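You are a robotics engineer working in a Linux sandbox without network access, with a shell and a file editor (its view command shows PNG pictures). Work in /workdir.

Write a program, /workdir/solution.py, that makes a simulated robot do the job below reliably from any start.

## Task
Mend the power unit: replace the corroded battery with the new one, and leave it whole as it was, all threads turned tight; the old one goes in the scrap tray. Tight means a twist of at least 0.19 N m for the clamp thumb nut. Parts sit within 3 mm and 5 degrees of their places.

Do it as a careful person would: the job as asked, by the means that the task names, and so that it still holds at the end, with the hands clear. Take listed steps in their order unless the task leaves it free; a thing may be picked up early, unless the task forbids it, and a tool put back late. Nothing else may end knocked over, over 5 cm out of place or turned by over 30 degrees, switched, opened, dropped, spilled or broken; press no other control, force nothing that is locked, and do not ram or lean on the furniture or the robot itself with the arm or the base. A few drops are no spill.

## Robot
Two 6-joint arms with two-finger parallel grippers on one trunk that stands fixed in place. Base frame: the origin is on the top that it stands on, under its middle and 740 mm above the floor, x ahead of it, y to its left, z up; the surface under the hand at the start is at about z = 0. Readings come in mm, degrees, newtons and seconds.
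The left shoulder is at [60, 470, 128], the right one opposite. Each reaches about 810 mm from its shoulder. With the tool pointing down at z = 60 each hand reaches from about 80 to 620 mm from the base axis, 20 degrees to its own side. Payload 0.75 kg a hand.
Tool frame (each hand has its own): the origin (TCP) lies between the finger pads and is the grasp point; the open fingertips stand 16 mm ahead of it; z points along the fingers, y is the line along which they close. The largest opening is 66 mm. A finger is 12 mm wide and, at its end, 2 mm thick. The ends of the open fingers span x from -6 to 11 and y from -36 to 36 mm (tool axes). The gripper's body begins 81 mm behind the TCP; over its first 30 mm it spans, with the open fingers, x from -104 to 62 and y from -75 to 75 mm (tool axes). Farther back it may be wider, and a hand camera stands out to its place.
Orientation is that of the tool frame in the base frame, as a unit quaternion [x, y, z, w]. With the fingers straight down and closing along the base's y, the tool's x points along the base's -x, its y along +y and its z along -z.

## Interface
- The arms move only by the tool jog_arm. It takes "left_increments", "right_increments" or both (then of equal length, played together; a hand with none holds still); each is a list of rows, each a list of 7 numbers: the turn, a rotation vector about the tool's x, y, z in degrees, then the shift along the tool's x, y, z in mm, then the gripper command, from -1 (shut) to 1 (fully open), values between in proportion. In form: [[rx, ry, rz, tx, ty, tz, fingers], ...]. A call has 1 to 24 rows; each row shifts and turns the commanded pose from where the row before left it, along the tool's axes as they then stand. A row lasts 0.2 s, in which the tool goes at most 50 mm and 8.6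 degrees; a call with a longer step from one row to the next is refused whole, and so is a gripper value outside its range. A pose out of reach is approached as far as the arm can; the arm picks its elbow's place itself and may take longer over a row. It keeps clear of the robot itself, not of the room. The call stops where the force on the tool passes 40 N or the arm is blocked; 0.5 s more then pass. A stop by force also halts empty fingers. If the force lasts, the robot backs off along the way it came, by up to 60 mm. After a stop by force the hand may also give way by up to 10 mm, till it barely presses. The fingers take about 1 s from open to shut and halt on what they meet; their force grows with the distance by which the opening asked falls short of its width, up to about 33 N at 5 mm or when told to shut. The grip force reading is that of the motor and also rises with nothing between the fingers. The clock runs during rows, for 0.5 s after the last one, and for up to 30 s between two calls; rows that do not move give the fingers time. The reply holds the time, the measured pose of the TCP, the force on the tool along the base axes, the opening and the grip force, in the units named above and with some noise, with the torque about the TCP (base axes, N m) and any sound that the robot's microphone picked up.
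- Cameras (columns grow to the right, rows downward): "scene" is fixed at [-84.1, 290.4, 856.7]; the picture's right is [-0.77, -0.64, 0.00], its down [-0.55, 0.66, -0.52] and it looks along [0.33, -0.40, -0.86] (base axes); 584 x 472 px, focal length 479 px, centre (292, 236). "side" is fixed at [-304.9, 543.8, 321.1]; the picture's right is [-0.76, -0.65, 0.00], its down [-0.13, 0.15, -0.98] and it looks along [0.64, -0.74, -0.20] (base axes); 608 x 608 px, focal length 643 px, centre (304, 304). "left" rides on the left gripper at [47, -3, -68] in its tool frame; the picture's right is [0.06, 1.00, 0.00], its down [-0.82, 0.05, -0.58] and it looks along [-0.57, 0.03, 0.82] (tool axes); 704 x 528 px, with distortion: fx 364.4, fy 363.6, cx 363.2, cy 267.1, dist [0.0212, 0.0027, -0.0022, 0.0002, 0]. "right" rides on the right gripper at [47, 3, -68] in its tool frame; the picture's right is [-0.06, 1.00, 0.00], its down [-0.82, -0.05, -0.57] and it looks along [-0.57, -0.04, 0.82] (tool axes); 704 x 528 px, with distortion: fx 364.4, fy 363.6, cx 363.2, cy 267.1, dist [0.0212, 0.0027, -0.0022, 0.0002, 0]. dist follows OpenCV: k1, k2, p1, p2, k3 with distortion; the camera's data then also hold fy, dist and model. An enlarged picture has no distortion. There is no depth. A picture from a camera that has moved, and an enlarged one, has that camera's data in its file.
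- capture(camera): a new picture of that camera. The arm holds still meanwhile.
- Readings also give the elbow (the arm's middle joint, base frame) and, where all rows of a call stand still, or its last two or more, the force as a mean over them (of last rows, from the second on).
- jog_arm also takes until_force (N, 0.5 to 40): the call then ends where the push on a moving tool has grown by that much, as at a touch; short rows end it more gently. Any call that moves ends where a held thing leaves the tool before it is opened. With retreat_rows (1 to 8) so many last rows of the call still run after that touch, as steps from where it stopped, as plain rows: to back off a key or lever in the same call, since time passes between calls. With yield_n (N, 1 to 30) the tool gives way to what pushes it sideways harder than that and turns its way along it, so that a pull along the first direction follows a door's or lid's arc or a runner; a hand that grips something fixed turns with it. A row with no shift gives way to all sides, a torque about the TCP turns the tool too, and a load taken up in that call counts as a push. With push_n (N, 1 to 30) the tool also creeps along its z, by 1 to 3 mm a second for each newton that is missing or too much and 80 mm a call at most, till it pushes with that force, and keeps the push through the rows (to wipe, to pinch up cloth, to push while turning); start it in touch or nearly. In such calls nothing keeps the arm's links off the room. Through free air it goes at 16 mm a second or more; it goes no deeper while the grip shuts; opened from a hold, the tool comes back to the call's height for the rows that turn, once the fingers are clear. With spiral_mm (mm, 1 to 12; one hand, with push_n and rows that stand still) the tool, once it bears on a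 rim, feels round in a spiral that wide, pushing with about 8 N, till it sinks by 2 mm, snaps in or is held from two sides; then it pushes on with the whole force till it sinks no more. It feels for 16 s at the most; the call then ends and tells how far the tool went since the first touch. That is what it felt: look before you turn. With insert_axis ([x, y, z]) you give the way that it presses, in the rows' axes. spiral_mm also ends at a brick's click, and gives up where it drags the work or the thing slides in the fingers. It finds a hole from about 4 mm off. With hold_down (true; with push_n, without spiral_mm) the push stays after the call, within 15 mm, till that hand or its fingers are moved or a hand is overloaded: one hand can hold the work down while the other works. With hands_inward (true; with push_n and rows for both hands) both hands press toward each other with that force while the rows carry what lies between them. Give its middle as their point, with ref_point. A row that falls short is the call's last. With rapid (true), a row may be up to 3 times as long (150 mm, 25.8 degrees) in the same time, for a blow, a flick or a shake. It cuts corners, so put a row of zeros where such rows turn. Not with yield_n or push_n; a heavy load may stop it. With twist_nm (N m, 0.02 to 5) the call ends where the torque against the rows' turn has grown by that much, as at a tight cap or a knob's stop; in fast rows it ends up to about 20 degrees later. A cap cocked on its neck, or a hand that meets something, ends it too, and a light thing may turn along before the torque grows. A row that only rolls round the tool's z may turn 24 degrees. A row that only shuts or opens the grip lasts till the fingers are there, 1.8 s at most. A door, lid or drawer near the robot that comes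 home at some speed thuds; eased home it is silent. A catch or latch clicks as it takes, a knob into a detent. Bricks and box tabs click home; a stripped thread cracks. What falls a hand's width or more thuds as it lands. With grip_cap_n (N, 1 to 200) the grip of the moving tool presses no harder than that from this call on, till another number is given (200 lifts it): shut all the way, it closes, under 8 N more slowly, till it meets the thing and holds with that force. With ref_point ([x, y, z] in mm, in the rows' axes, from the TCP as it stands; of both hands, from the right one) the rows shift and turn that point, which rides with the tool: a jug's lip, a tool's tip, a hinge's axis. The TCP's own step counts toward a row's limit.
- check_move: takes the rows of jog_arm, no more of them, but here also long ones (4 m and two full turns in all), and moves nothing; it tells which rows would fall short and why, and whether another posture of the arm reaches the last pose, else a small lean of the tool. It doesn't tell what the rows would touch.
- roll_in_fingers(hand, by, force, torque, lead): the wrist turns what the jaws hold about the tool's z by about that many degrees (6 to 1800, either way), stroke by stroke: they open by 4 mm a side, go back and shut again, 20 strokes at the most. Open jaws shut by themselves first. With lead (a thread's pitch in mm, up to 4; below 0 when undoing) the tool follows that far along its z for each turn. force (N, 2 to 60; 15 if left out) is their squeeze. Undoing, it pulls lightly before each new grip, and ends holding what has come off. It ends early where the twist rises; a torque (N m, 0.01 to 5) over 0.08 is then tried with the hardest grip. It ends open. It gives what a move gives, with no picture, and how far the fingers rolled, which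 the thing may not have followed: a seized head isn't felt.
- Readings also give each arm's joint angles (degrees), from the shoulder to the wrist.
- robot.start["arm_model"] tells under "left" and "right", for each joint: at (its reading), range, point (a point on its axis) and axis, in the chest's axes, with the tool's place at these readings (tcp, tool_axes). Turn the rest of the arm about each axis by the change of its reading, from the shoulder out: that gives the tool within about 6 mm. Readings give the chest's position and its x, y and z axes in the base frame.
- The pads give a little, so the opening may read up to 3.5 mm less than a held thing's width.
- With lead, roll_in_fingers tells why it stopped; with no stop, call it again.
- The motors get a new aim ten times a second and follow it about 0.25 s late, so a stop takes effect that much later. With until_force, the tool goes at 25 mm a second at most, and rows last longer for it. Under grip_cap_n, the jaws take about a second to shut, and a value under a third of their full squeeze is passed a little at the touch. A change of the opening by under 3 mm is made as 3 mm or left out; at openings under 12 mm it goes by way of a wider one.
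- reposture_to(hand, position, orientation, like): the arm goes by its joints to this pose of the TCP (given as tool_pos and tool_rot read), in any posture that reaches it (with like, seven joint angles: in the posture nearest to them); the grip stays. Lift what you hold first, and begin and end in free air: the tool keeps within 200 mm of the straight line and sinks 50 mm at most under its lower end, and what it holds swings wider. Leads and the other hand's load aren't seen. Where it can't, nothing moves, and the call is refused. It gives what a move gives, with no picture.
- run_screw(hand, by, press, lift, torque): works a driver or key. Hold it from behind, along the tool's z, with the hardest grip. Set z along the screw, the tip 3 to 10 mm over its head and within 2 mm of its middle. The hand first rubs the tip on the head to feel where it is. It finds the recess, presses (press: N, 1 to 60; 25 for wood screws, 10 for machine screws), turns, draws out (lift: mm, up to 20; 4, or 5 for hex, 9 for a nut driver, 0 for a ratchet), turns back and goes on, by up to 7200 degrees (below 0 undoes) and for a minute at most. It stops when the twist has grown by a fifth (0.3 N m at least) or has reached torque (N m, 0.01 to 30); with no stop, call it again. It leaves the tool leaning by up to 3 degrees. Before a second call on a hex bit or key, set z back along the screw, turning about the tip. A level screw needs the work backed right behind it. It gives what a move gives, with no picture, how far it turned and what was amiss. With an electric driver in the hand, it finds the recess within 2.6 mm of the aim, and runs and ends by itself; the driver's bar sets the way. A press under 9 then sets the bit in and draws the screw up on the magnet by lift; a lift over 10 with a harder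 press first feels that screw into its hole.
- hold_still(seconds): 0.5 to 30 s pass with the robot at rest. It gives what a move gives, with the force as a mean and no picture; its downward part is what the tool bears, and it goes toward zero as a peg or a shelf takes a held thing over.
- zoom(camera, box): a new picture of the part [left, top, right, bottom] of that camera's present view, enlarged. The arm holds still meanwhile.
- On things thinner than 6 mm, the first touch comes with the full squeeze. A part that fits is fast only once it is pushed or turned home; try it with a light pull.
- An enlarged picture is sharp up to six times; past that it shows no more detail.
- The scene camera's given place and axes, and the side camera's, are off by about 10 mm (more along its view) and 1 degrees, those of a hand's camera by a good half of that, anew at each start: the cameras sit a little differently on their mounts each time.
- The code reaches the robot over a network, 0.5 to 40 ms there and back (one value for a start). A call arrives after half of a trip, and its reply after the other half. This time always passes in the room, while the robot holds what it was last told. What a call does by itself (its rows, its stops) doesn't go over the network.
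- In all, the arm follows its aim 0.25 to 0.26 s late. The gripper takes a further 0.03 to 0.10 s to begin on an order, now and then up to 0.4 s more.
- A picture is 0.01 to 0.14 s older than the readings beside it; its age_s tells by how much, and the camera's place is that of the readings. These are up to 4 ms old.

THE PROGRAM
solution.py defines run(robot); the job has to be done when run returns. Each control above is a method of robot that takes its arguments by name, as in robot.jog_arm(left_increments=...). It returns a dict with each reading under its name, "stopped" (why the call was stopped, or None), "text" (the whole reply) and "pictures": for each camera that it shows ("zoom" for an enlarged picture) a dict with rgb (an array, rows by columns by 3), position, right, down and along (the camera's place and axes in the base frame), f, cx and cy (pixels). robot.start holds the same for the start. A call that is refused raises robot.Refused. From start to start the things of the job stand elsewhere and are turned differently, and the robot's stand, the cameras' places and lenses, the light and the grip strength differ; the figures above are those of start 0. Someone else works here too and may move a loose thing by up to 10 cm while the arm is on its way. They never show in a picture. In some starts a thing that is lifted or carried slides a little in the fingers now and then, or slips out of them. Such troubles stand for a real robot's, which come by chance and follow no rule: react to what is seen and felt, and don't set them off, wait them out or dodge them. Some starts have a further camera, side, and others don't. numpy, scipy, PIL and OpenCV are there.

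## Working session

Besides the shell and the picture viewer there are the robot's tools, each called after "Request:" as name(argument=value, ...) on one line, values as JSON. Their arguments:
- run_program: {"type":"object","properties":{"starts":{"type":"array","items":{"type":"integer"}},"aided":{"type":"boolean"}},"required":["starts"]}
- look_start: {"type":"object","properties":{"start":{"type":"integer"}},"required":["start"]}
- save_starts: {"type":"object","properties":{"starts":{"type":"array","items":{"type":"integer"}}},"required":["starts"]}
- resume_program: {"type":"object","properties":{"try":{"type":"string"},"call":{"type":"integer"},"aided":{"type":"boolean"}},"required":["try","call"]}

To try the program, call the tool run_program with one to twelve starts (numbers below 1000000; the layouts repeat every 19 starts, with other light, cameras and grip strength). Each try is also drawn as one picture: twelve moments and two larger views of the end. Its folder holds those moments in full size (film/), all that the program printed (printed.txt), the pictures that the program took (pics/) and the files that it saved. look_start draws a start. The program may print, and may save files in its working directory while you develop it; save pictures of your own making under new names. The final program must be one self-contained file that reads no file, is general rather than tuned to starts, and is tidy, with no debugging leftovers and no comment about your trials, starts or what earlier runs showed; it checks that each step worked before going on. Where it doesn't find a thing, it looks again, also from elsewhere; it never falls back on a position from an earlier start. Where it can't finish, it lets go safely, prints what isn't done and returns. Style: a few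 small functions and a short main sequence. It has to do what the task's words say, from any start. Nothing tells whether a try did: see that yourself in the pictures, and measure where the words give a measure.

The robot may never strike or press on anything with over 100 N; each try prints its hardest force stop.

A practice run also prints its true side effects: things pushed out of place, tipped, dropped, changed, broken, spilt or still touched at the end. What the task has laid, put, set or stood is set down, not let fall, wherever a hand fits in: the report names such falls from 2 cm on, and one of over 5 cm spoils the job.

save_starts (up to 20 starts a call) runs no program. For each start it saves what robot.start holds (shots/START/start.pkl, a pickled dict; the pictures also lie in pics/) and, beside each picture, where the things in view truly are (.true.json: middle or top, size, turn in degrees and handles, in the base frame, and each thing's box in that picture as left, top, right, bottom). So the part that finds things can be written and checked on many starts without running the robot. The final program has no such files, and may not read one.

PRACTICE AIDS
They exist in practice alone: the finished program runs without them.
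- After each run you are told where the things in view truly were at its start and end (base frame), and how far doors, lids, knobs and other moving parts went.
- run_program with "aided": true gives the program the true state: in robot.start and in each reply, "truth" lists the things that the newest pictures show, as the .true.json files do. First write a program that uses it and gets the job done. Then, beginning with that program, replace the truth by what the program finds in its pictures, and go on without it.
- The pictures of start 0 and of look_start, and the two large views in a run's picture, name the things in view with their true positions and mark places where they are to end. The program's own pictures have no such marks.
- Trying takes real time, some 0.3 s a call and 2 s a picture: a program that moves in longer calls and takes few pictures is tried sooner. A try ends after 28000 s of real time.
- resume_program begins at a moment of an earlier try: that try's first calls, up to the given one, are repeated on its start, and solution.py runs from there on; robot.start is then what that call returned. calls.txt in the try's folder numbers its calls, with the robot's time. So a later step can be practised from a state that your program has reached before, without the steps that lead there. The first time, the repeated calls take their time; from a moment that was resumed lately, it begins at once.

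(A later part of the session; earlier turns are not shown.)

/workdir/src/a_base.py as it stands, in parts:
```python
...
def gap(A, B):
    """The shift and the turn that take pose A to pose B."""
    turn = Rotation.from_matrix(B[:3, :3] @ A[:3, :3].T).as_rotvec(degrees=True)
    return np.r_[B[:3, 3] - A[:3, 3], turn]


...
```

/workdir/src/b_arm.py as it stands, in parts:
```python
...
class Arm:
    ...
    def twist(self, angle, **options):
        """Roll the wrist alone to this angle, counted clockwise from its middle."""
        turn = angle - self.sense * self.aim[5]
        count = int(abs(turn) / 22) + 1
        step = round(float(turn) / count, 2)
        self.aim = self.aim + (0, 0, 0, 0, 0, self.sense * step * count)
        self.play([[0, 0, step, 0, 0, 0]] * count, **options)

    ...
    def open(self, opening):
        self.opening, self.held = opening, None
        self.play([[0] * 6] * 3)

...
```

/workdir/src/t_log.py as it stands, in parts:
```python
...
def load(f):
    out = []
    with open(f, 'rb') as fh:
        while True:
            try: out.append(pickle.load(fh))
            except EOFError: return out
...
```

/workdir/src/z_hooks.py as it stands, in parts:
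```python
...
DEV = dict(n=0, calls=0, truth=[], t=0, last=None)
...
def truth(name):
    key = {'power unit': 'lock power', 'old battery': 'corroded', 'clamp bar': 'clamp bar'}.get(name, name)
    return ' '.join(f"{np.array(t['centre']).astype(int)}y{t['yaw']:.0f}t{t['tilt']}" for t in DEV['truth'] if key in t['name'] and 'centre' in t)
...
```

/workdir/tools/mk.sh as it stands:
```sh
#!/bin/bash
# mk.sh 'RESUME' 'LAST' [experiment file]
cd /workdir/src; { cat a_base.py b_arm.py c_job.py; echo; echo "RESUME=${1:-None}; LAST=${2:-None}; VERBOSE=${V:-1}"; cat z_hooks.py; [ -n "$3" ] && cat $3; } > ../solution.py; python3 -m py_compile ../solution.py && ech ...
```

```bash
cd /workdir; cat runs/$(ls runs | tail -1)/printed.txt | grep -v '^right\|^chest\|^left\| dip '
```

```text
== NUT1 call 393 t 0 cpu 0
  L001 #398 thumb nut q0.80 d [-1.5  1.5  0.   0.   0.   0. ] at [138.   48.6  -0.    0.1  -0.2  89.3] [135  53   6]y145t0 [ 143 -246    6]y-124t0
   settle left 4 [-0.2  0.8  0.7  0.  -0.2  0.2]
  L002 #404 thumb nut q0.69 d [-0.8 -0.5  0.   0.   0.   0. ] at [138.5  47.8  -0.    0.1  -0.2  89.3] [135  53   6]y145t0 [ 143 -246    6]y-124t0
   settle left 2 [-0.1  0.5 -0.5 -0.1  0.1 -0.2]
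   closed left 22.9 [   0.     0.    17.3 -127.3 -127.3    0. ]
  L003 #414 thumb nut q0.41 d [ 1.  0.  0.  0.  0. -0.] at [136.9  55.2   6.3   2.1  -1.4  89. ] [133  60  12]y143t2 [ 143 -246    6]y-124t0
  L004 #417 thumb nut q0.42 d [ 1.2  0.2  0.   0.  -0.  -0. ] at [218.2 -14.8 108.6  -0.5   0.1  -0.2] [212 -14 115]y54t1 [ 143 -246    6]y-124t0
  L005 #417 power uni q0.79 d [ 0.9 -0.4  0.2 -0.1 -0.2  0. ] at [218.7 -83.2   0.3  -0.1  -0.   -0.5] [241 -50  39]y-90t0
   settle left 2 [ 0.5  0.4 -2.5 -0.1 -0.   0. ]
  L006 #420 power uni q0.80 d [ 0.4  0.7 -0.1  0.  -0.1  0.2] at [219.1 -82.5   0.2  -0.1  -0.1  -0.3] [241 -50  39]y-90t0
   settle left 4 [ 0.1 -0.4 -0.7 -0.1 -0.1 -0.2]
dipped True [-0.6  2.4  7.8  0.5  0.1 -0.1]
   back [-0.7  2.3 25.1] [0.8, -2.7, 3.3]
   forth [ 2.4  2.7 25.1] [1.9, -2.8, 3.7]
      pull 2 [-0.9  1.8  0.4] [-1.2, 3.7, -1.4]
      pull 4 [-1.   1.3  3.4] [1.2, -1.7, -1.7]
      pull 6 [-0.9  1.1  5.7] [0.2, -2.2, -1.7]
  L007 #442 thumb nut q0.41 d [ 1.2  0.2  0.  -0.   0.  -0. ] at [219.5 -13.3 110.8  -0.5  -0.   -0.4] [214 -12 117]y54t1 [ 143 -246    6]y-124t0
  L008 #442 power uni q0.77 d [-0.3 -0.1  0.2 -0.   0.1  0.3] at [218.7 -82.6   0.4  -0.2   0.    0. ] [241 -50  39]y-90t0
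   settle left 2 [-0.1 -0.2 -0.3 -0.2 -0.1  0.2]
  L009 #445 power uni q0.80 d [-0.  -0.2 -0.2  0.  -0.  -0.2] at [218.7 -82.7   0.2  -0.1  -0.   -0.2] [241 -50  39]y-90t0
   settle left 12 [-1.   0.6 -0.   0.2  0.2  0.1]
dipped True [0.1 0.4 7.6 0.2 0.2 0. ]
    #466 jog_arm  ['the left tool went since the first touch: [0.7, -0.6, -2.4]', 'stopped in row 3 (left hand): it sank and bears again, or is held from two sides; the commanded pose is now the measured one']
   back [ 0.4 -0.1 22.7] [1.0, -2.5, 6.8]
   forth [ 0.6  0.  21.8] [-0.3, -0.2, 0.2]
      pull 2 [-0.  0.  0.] [-1.6, 4.2, -9.0]
      pull 4 [-0.2 -0.1  0. ] [1.9, -5.6, -10.1]
   stroke 1 [219.5 -14.8  88.4] 22.9 0.6488953571386844 [-0.1, 1.9, -0.6] [-0.05, -0.22, -0.02]
   stroke 1 [219.1 -14.2  86.7] 22.9 0.8325851433548053 [-0.2, 1.3, 0.3] [-0.04, -0.22, 0.04]
   stroke 1 [219.1 -14.3  85.8] 22.9 0.7965751076070262 [-0.3, -3.0, -0.2] [-0.01, -0.15, 0.02]
   stroke 1 [219.4 -14.8  87. ] 22.9 1.0316910545955125 [-0.3, -3.0, 0.1] [0.14, -0.1, 0.03]
    #490 roll_in_fingers 540 ['fingers rolled: 540.0', 'strokes: 4']
None [-11.7  -7.   16.8]  [-0.02, 0.06, 0.02]
fingers rolled: 540.0
strokes: 4
    #491 roll_in_fingers 540 ['fingers rolled: 0.0', 'strokes: 0', 'stopped: the jaws are shut, and hold nothing']
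the jaws are shut, and hold nothing [-20.5  -9.1  17.4] 3.7
fingers rolled: 0.0
strokes: 0
stopped: the jaws are shut, and hold nothing
== NUT0 call 493 t 732.7 cpu 2
  L010 #499 thumb nut q0.82 d [ 0.3 -1.2  0.  -0.   0.   0. ] at [ 150.6 -250.8   -0.     0.4   -0.3   -0.8] [213 -12  75]y-97t0 [ 143 -246    6]y-124t0
   settle right 3 [ 0.  -0.2 -0.2  0.1 -0.   0. ]
  L011 #504 thumb nut q0.70 d [ 0.  0.  0. -0.  0.  0.] at [ 150.6 -250.8   -0.     0.4   -0.3   -0.8] [213 -12  75]y-97t0 [ 143 -246    6]y-124t0
   settle right 3 [ 0.1  0.3 -1.   0.1  0.1 -0.2]
   closed right 22.9 [   0.    -0.    17.5  127.3 -127.3   -0. ]
  L012 #515 thumb nut q0.38 d [-0.7  0.3  0.  -0.  -0.  -0. ] at [ 150.2 -250.6   11.4    0.3   -0.    -1.3] [213 -12  75]y-97t0 [ 143 -247   17]y-125t0
  L013 #518 thumb nut q0.45 d [-0.5  0.2 -0.   0.   0.  -0. ] at [ 218.2 -150.6  102.3   -0.2    0.1    0. ] [213 -12  75]y-97t0 [ 212 -148  108]y-123t1
  L014 #518 power uni q0.94 d [ 1.3  1.2 -1.1  0.1 -0.1 -0.3] at [220.  -81.5  -0.9  -0.   -0.1  -0.5] [241 -50  39]y-90t0
   settle right 2 [-0.5  0.4 -2.5 -0.2  0.1  0.1]
  L015 #521 power uni q0.93 d [-1.1 -0.8  0.2  0.   0.1 -0. ] at [218.9 -82.4  -0.7   0.   -0.   -0.5] [241 -50  39]y-90t0
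   settle right 5 [-0.1  0.2 -0.9  0.1  0.2  0.1]
dipped True [ 0.8  0.9  6.8  0.1 -0.3  0.2]
   back [ 0.7  0.9 24.3] [-1.8, -2.8, 5.6]
   forth [-0.4  1.4 23.1] [-0.9, -1.2, 2.4]
      pull 2 [-0. -0. -0.] [-0.6, -0.9, -9.2]
      pull 4 [-0. -0. -0.] [1.2, -0.7, -14.2]
   stroke 1 [ 218.1 -149.2   88.5] 22.9 -0.8347342689457946 [0.4, -0.3, -0.3] [-0.14, -0.01, 0.01]
   stroke 1 [ 218.5 -149.1   87.9] 22.9 -0.8894599178901785 [2.0, 3.4, -0.2] [-0.1, 0.09, 0.03]
   stroke 1 [ 218.3 -149.    86.9] 22.9 -0.8006789614045147 [0.4, 0.6, 0.8] [-0.11, 0.19, 0.01]
   stroke 1 [ 218.4 -148.5   86.4] 23.3 -0.782526195092828 [0.3, 3.2, -6.3] [-0.04, 0.13, -0.01]
    #559 roll_in_fingers 540 ['fingers rolled: 332.0', 'strokes: 7', 'stopped: the twist at the wrist rose to the torque asked for']
the twist at the wrist rose to the torque asked for [-1.  -2.3 16.5] _force: 0.1
fingers rolled: 332.0
strokes: 7
stopped: the twist at the wrist rose to the torque asked for
== CONN call 561 t 885.7 cpu 4
  L016 #565 connector q0.95 d [ 7.   0.1 -1.2 -0.6 -0.2  0.6] at [ 138.2 -177.3   -1.3   -0.1   -0.4    0.4] [ 131 -173   13]y-89t0
   settle right 2 [ 0.7  0.6  0.1  0.  -0.   0. ]
  L017 #569 connector q0.97 d [-0.4  1.   1.2 -0.2  0.  -0. ] at [ 137.7 -176.3   -0.1   -0.3   -0.4    0.4] [ 131 -173   13]y-89t0
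   settle right 2 [-0.3 -0.1 -1.   0.1 -0.   0.1]
   closed right 12.9 [   0.8   -0.    28.2  127.3 -127.3   -0. ]
  L018 #575 connector q0.80 d [-0.3  1.3  0.  -0.1  0.1 -1. ] at [ 135.5 -173.7   11.2   -0.    -0.6   -0.7] [ 129 -170   24]y-90t0
  L019 #579 connector q0.72 d [ 0.1 -0.2  0.6 -0.4 -0.2 -0.1] at [249.5 -81.7  92.8  -0.2  -0.2  -0.3] [244 -80 105]y-90t0
  L020 #579 power uni q0.82 d [-1.1  1.  -0.4  0.   0.1 -0.1] at [217.8 -81.4  -1.1   0.1   0.1  -0.6] [240 -50  39]y-90t0
   settle right 6 [ 0.3  0.1  2.4  0.2 -0.4  0. ]
  L021 #586 power uni q0.85 d [-0.4 -0.1  0.9  0.1 -0.2 -0. ] at [217.5 -81.5  -0.3   0.1  -0.1  -0.7] [240 -50  39]y-90t0
   settle right 4 [ 0.1 -0.3 -0.3 -0.2 -0.1 -0.2]
dipped True [ 1.   0.6  5.2 -0.1 -0.5 -0.3]
    #605 jog_arm  ['heard: snap']
   lower [-0.2 -0.3  1.2  1.5 -0.8 -0. ] F [-6.4, -13.1, 34.1]
seated [ 0.1  0.4  1.2  1.5 -0.8 -0. ]
== rest call 613 t 942.8 cpu 5
== end call 614
```

```bash
cd /workdir; sed -n '484,492p' runs/028_start0/calls.txt; cat > src/x1.py <<'EOF'
def experiment(bench):
    np.set_printoptions(precision=2, suppress=True, linewidth=220, sign=' ', floatmode='fixed')
    arm = bench.arms[1]; r = bench.robot; seat = bench.unit.pose @ bench.nuts[1].seat
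    arm.aim = arm.q.copy(); arm.opening = 0
    r.capture(camera='left')
    def say(tag):
        rep = DEV['reply']
        print('%-7s' % tag, gap(seat, arm.pose)[:3], 'w', arm.width, 'lag %.2f' % (arm.sense * (arm.aim[5] - arm.q[5])), 'F', arm.force, rep['left_torque'], truth('thumb nut')[:24])
    arm.open(34); arm.twist(-165); arm.open(0); arm.twist(165); say('full')
    arm.open(34); arm.twist(-165); arm.open(0); arm.twist(-65); say('100')
    for a in range(-55, 166, 10):
        arm.twist(a); say(str(a + 165))
        if norm(gap(seat, arm.pose)[:2]) > 6: break
EOF
tools/mk.sh '("028_start0","NUT1")' None x1.py
```

```text
484 655.8 s jog_arm
485 659.5 s jog_arm
486 660.9 s jog_arm
487 664.6 s jog_arm
488 665.9 s jog_arm
489 668.0 s jog_arm
490 725.9 s roll_in_fingers
491 729.7 s roll_in_fingers
492 731.4 s jog_arm
built
```

Request:
resume_program(try="028_start0", call=487, aided=true)

```text
start 0: the program ran to its end; ended at 699 s after 32 calls; force stops 0; side effects: pu nut0 is still touched; picture: runs/029_start0/film.png
truly, at the start (base frame, mm): new battery middle [218.0, 176.0, 28.0], turned 94.0 degrees; battery clamp bar middle [213.0, -80.0, 64.0], turned -90.0 degrees; clamp thumb nut middle [213.0, -12.0, 75.0], turned -90.0 degrees; clamp thumb nut middle [213.0, -148.0, 75.0], turned -90.0 degrees; battery connector middle [242.0, -80.0, 72.0], turned -90.0 degrees; corroded battery middle [213.0, -80.0, 35.0], turned -90.0 degrees; scrap tray top [251.0, -340.0, 4.0], turned -90.0 degrees; lock power unit middle [241.0, -50.0, 39.0], turned -90.0 degrees; leaflet middle [501.0, -3.0, 133.0], turned -98.0 degrees; scrap tray middle [251.0, -340.0, 15.0], turned -90.0 degrees
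truly, at the end (base frame, mm): new battery middle [212.0, -80.0, 35.0], turned -91.0 degrees; battery clamp bar middle [213.0, -80.0, 67.0], turned -90.0 degrees; clamp thumb nut middle [213.0, -12.0, 75.0], turned 121.0 degrees; clamp thumb nut middle [143.0, -246.0, 6.0], turned -124.0 degrees; battery connector middle [131.0, -173.0, 13.0], turned -89.0 degrees; corroded battery middle [252.0, -342.0, 32.0], turned -90.0 degrees; scrap tray top [251.0, -340.0, 4.0], turned -90.0 degrees; lock power unit middle [240.0, -50.0, 39.0], turned -90.0 degrees; leaflet middle [501.0, -3.0, 133.0], turned -98.0 degrees; scrap tray middle [251.0, -340.0, 15.0], turned -90.0 degrees
0.05, -0.05, 0.06] [213 -12  75]y-23t0 [ 14
120     [ 1.22 -0.09 17.42] w 22.9 lag -0.68 F [0.9, -2.7, 0.7] [-0.16, -0.1, 0.03] [213 -12  75]y-32t0 [ 14
130     [ 1.22 -0.09 17.43] w 22.9 lag -0.35 F [0.6, -3.3, 0.2] [-0.14, 0.02, 0.0] [213 -12  75]y-41t0 [ 14
140     [ 1.12 -0.10 17.34] w 22.9 lag -0.43 F [1.2, -4.1, -0.4] [0.0, -0.07, 0.03] [213 -12  75]y-51t0 [ 14
150     [ 1.13 -0.09 17.32] w 22.9 lag -0.44 F [1.2, -5.8, 0.3] [0.03, -0.11, 0.05] [213 -12  75]y-61t0 [ 14
160     [ 1.13 -0.09 17.32] w 22.9 lag -0.38 F [0.7, -5.9, -0.2] [0.07, -0.08, 0.05] [213 -12  75]y-71t0 [ 14
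170     [ 1.03 -0.09 17.41] w 22.9 lag -0.24 F [-0.5, 0.6, -0.6] [-0.15, -0.12, 0.04] [213 -12  75]y-81t0 [ 14
180     [ 1.02 -0.08 17.41] w 22.9 lag -0.59 F [0.3, -0.1, 0.0] [-0.04, -0.27, 0.01] [213 -12  75]y-91t0 [ 14
190     [ 1.02 -0.09 17.42] w 22.9 lag -0.38 F [-0.8, -0.2, 0.2] [-0.08, -0.28, 0.04] [213 -12  75]y-100t0 [ 1
200     [  1.02   0.02  17.40] w 22.9 lag -0.72 F [-0.2, -4.4, 0.4] [0.06, -0.27, 0.03] [213 -12  75]y-110t0 [ 1
210     [  1.01   0.01  17.42] w 22.9 lag -0.50 F [0.1, -1.8, 0.2] [-0.12, -0.31, 0.03] [213 -12  75]y-120t0 [ 1
220     [  1.01   0.01  17.43] w 22.9 lag -0.62 F [0.1, -1.8, -0.8] [-0.08, -0.24, 0.03] [213 -12  75]y-130t0 [ 1
230     [  1.02   0.01  17.41] w 22.9 lag -0.37 F [0.9, -0.7, 0.6] [-0.13, -0.25, 0.05] [213 -12  75]y-140t0 [ 1
240     [  1.02   0.03  17.30] w 22.9 lag -0.38 F [0.4, -1.1, 0.4] [-0.15, -0.29, -0.02] [213 -12  75]y-150t0 [ 1
250     [  1.02   0.02  17.31] w 22.9 lag -0.52 F [-0.3, -0.2, 0.3] [-0.22, -0.2, 0.05] [213 -12  75]y-160t0 [ 1
260     [  1.02   0.01  17.32] w 22.9 lag -0.50 F [1.4, -7.3, 1.8] [0.06, -0.15, 0.03] [213 -12  75]y-170t0 [ 1
270     [  1.02   0.01  17.32] w 22.9 lag -0.27 F [-0.5, -0.3, 0.4] [-0.3, -0.14, 0.06] [213 -12  75]y-179t0 [ 1
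280     [  1.02   0.01  17.32] w 22.9 lag -0.61 F [0.8, 0.5, -0.6] [-0.27, -0.16, 0.01] [213 -12  75]y170t0 [ 14
290     [ 1.01 -0.00 17.34] w 22.9 lag -0.39 F [-0.9, -0.7, -0.2] [-0.08, -0.17, 0.05] [213 -12  75]y161t0 [ 14
300     [  1.01   0.01  17.23] w 22.9 lag -0.55 F [-0.1, -0.5, -0.2] [-0.09, -0.17, 0.03] [213 -12  75]y150t0 [ 14
310     [ 0.91 -0.00 17.04] w 22.9 lag -0.43 F [0.2, 0.9, -0.8] [-0.11, -0.17, 0.02] [213 -12  75]y141t0 [ 14
320     [  0.92   0.00  17.03] w 22.9 lag -0.72 F [0.3, -0.1, 0.4] [-0.12, -0.17, 0.02] [213 -12  75]y130t0 [ 14
330     [ 0.91 -0.00 17.05] w 22.9 lag -0.79 F [-0.3, -0.1, 0.5] [-0.02, -0.24, 0.01] [213 -12  75]y121t0 [ 14
```

```bash
cd /workdir; python3 - <<'EOF'
import sys; sys.path.insert(0,'src')
from t_log import *
for n,k,kw,r in load('runs/029_start0/log.pkl'):
    print(n, [ (t['name'][:8],t['centre'],t['yaw'],t['tilt']) for t in r.get('truth',[]) if 'nut' in t['name'] or 'bar' in t['name']][:2])
print(r['truth'])
print()
for n,k,kw,r in load('runs/028_start0/log.pkl'):
    if n in (467,468,472,475,479,483,487,490,491,540,543,547,551,555,559,613): print(n,k, [ (t['name'][:8],t['centre'],t['yaw'],t['tilt']) for t in r.get('truth',[]) if 'nut' in t['name'] or 'bar' in t['name']])
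EOF
```

```text
395 [('battery ', [213.0, -80.0, 64.0], -90.0, 0), ('clamp th', [213.0, -12.0, 76.0], 50.0, 0)]
396 [('battery ', [213.0, -80.0, 64.0], -90.0, 0), ('clamp th', [213.0, -12.0, 76.0], 50.0, 0)]
397 [('battery ', [213.0, -80.0, 64.0], -90.0, 0), ('clamp th', [213.0, -12.0, 76.0], 50.0, 0)]
398 [('battery ', [213.0, -80.0, 64.0], -90.0, 0), ('clamp th', [213.0, -12.0, 76.0], 85.0, 0)]
399 [('battery ', [213.0, -80.0, 64.0], -90.0, 0), ('clamp th', [213.0, -12.0, 76.0], 85.0, 0)]
400 [('battery ', [213.0, -80.0, 64.0], -90.0, 0), ('clamp th', [213.0, -12.0, 76.0], 85.0, 0)]
401 [('battery ', [213.0, -80.0, 64.0], -90.0, 0), ('clamp th', [213.0, -12.0, 76.0], 85.0, 0)]
402 [('battery ', [213.0, -80.0, 64.0], -90.0, 0), ('clamp th', [213.0, -12.0, 75.0], -13.0, 0)]
403 [('battery ', [213.0, -80.0, 64.0], -90.0, 0), ('clamp th', [213.0, -12.0, 75.0], -23.0, 0)]
404 [('battery ', [213.0, -80.0, 64.0], -90.0, 0), ('clamp th', [213.0, -12.0, 75.0], -32.0, 0)]
405 [('battery ', [213.0, -80.0, 64.0], -90.0, 0), ('clamp th', [213.0, -12.0, 75.0], -41.0, 0)]
406 [('battery ', [213.0, -80.0, 64.0], -90.0, 0), ('clamp th', [213.0, -12.0, 75.0], -51.0, 0)]
407 [('battery ', [213.0, -80.0, 64.0], -90.0, 0), ('clamp th', [213.0, -12.0, 75.0], -61.0, 0)]
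408 [('battery ', [213.0, -80.0, 64.0], -90.0, 0), ('clamp th', [213.0, -12.0, 75.0], -71.0, 0)]
409 [('battery ', [213.0, -80.0, 64.0], -90.0, 0), ('clamp th', [213.0, -12.0, 75.0], -81.0, 0)]
410 [('battery ', [213.0, -80.0, 64.0], -90.0, 0), ('clamp th', [213.0, -12.0, 75.0], -91.0, 0)]
411 [('battery ', [213.0, -80.0, 64.0], -90.0, 0), ('clamp th', [213.0, -12.0, 75.0], -100.0, 0)]
412 [('battery ', [213.0, -80.0, 64.0], -90.0, 0), ('clamp th', [213.0, -12.0, 75.0], -110.0, 0)]
413 [('battery ', [213.0, -80.0, 64.0], -90.0, 0), ('clamp th', [213.0, -12.0, 75.0], -120.0, 0)]
414 [('battery ', [213.0, -80.0, 65.0], -90.0, 1), ('clamp th', [213.0, -12.0, 75.0], -130.0, 0)]
415 [('battery ', [213.0, -80.0, 65.0], -90.0, 1), ('clamp th', [213.0, -12.0, 75.0], -140.0, 0)]
416 [('battery ', [213.0, -80.0, 65.0], -90.0, 1), ('clamp th', [213.0, -12.0, 75.0], -150.0, 0)]
417 [('battery ', [213.0, -80.0, 65.0], -90.0, 1), ('clamp th', [213.0, -12.0, 75.0], -160.0, 0)]
418 [('battery ', [213.0, -80.0, 65.0], -90.0, 2), ('clamp th', [213.0, -12.0, 75.0], -170.0, 0)]
419 [('battery ', [213.0, -80.0, 65.0], -90.0, 2), ('clamp th', [213.0, -12.0, 75.0], -179.0, 0)]
420 [('battery ', [213.0, -80.0, 66.0], -90.0, 2), ('clamp th', [213.0, -12.0, 75.0], 170.0, 0)]
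421 [('battery ', [213.0, -80.0, 66.0], -90.0, 2), ('clamp th', [213.0, -12.0, 75.0], 161.0, 0)]
422 [('battery ', [213.0, -80.0, 66.0], -90.0, 2), ('clamp th', [213.0, -12.0, 75.0], 150.0, 0)]
423 [('battery ', [213.0, -80.0, 66.0], -90.0, 3), ('clamp th', [213.0, -12.0, 75.0], 141.0, 0)]
424 [('battery ', [213.0, -80.0, 66.0], -90.0, 3), ('clamp th', [213.0, -12.0, 75.0], 130.0, 0)]
425 [('battery ', [213.0, -80.0, 67.0], -90.0, 3), ('clamp th', [213.0, -12.0, 75.0], 121.0, 0)]
[{'name': 'new battery', 'centre': [212.0, -80.0, 35.0], 'size': [97.0, 43.0, 55.0], 'yaw': -91.0, 'tilt': 0, 'foot_top_z': [7.0, 62.0]}, {'name': 'battery clamp bar', 'centre': [213.0, -80.0, 67.0], 'size': [164.0, 18.0, 10.0], 'yaw': -90.0, 'tilt': 3, 'foot_top_z': [57.0, 76.0]}, {'name': 'clamp thumb nut', 'centre': [213.0, -12.0, 75.0], 'size': [25.0, 24.0, 12.0], 'yaw': 121.0, 'tilt': 0, 'foot_top_z': [69.0, 81.0]}, {'name': 'clamp thumb nut', 'centre': [143.0, -246.0, 6.0], 'size': [25.0, 24.0, 12.0], 'yaw': -124.0, 'tilt': 0, 'foot_top_z': [0.0, 12.0]}, {'name': 'battery connector', 'centre': [131.0, -173.0, 13.0], 'size': [92.0, 38.0, 26.0], 'yaw': -89.0, 'tilt': 0, 'foot_top_z': [0.0, 26.0]}, {'name': 'corroded battery', 'centre': [252.0, -342.0, 32.0], 'size': [97.0, 43.0, 55.0], 'yaw': -90.0, 'tilt': 0, 'foot_top_z': [4.0, 59.0]}, {'name': 'scrap tray', 'top': [251.0, -340.0, 4.0], 'size': [160.0, 110.0], 'yaw': -90.0}, {'name': 'lock power unit', 'centre': [240.0, -50.0, 39.0], 'size': [260.0, 150.0, 77.0], 'yaw': -90.0, 'tilt': 0, 'foot_top_z': [0.0, 77.0]}, {'name': 'leaflet', 'centre': [501.0, -3.0, 133.0], 'size': [420.0, 193.0, 265.0], 'yaw': -98.0, 'tilt': 0, 'foot_top_z': [0.0, 265.0]}, {'name': 'scrap tray', 'centre': [251.0, -340.0, 15.0], 'size': [170.0, 120.0, 30.0], 'yaw':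 -90.0, 'tilt': 0, 'foot_top_z': [0.0, 30.0]}]

467 jog_arm [('battery ', [213.0, -80.0, 64.0], -90.0, 0), ('clamp th', [213.0, -12.0, 81.0], -124.0, 0), ('clamp th', [143.0, -246.0, 6.0], -124.0, 0)]
468 jog_arm [('battery ', [213.0, -80.0, 64.0], -90.0, 0), ('clamp th', [213.0, -12.0, 80.0], -93.0, 0), ('clamp th', [143.0, -246.0, 6.0], -124.0, 0)]
472 jog_arm [('battery ', [213.0, -80.0, 64.0], -90.0, 0), ('clamp th', [213.0, -12.0, 80.0], -93.0, 0), ('clamp th', [143.0, -246.0, 6.0], -124.0, 0)]
475 jog_arm [('battery ', [213.0, -80.0, 64.0], -90.0, 0), ('clamp th', [213.0, -12.0, 79.0], -58.0, 0), ('clamp th', [143.0, -246.0, 6.0], -124.0, 0)]
479 jog_arm [('battery ', [213.0, -80.0, 64.0], -90.0, 0), ('clamp th', [213.0, -12.0, 78.0], -21.0, 0), ('clamp th', [143.0, -246.0, 6.0], -124.0, 0)]
483 jog_arm [('battery ', [213.0, -80.0, 64.0], -90.0, 0), ('clamp th', [213.0, -12.0, 77.0], 15.0, 0), ('clamp th', [143.0, -246.0, 6.0], -124.0, 0)]
487 jog_arm [('battery ', [213.0, -80.0, 64.0], -90.0, 0), ('clamp th', [213.0, -12.0, 76.0], 50.0, 0), ('clamp th', [143.0, -246.0, 6.0], -124.0, 0)]
490 roll_in_fingers [('battery ', [212.0, -81.0, 65.0], -90.0, 1), ('clamp th', [213.0, -12.0, 75.0], -156.0, 0), ('clamp th', [143.0, -246.0, 6.0], -124.0, 0)]
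491 roll_in_fingers [('battery ', [212.0, -81.0, 64.0], -90.0, 0), ('clamp th', [213.0, -12.0, 75.0], -77.0, 0), ('clamp th', [143.0, -246.0, 6.0], -124.0, 0)]
540 jog_arm [('battery ', [212.0, -81.0, 64.0], -90.0, 0), ('clamp th', [213.0, -12.0, 75.0], -97.0, 0), ('clamp th', [212.0, -148.0, 80.0], 47.0, 0)]
543 jog_arm [('battery ', [212.0, -81.0, 64.0], -90.0, 0), ('clamp th', [213.0, -12.0, 75.0], -97.0, 0), ('clamp th', [212.0, -148.0, 80.0], 48.0, 0)]
547 jog_arm [('battery ', [212.0, -81.0, 64.0], -90.0, 0), ('clamp th', [213.0, -12.0, 75.0], -97.0, 0), ('clamp th', [212.0, -148.0, 79.0], 79.0, 0)]
551 jog_arm [('battery ', [212.0, -81.0, 64.0], -90.0, 0), ('clamp th', [213.0, -12.0, 75.0], -97.0, 0), ('clamp th', [212.0, -148.0, 78.0], 112.0, 0)]
555 jog_arm [('battery ', [212.0, -81.0, 64.0], -90.0, 0), ('clamp th', [213.0, -12.0, 75.0], -97.0, 0), ('clamp th', [212.0, -148.0, 77.0], 146.0, 0)]
559 roll_in_fingers [('battery ', [212.0, -79.0, 64.0], -91.0, 0), ('clamp th', [213.0, -12.0, 75.0], -97.0, 0), ('clamp th', [212.0, -148.0, 75.0], -178.0, 0)]
613 jog_arm [('battery ', [212.0, -79.0, 64.0], -91.0, 0), ('clamp th', [213.0, -12.0, 75.0], -97.0, 0), ('clamp th', [212.0, -148.0, 75.0], -178.0, 0)]
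```

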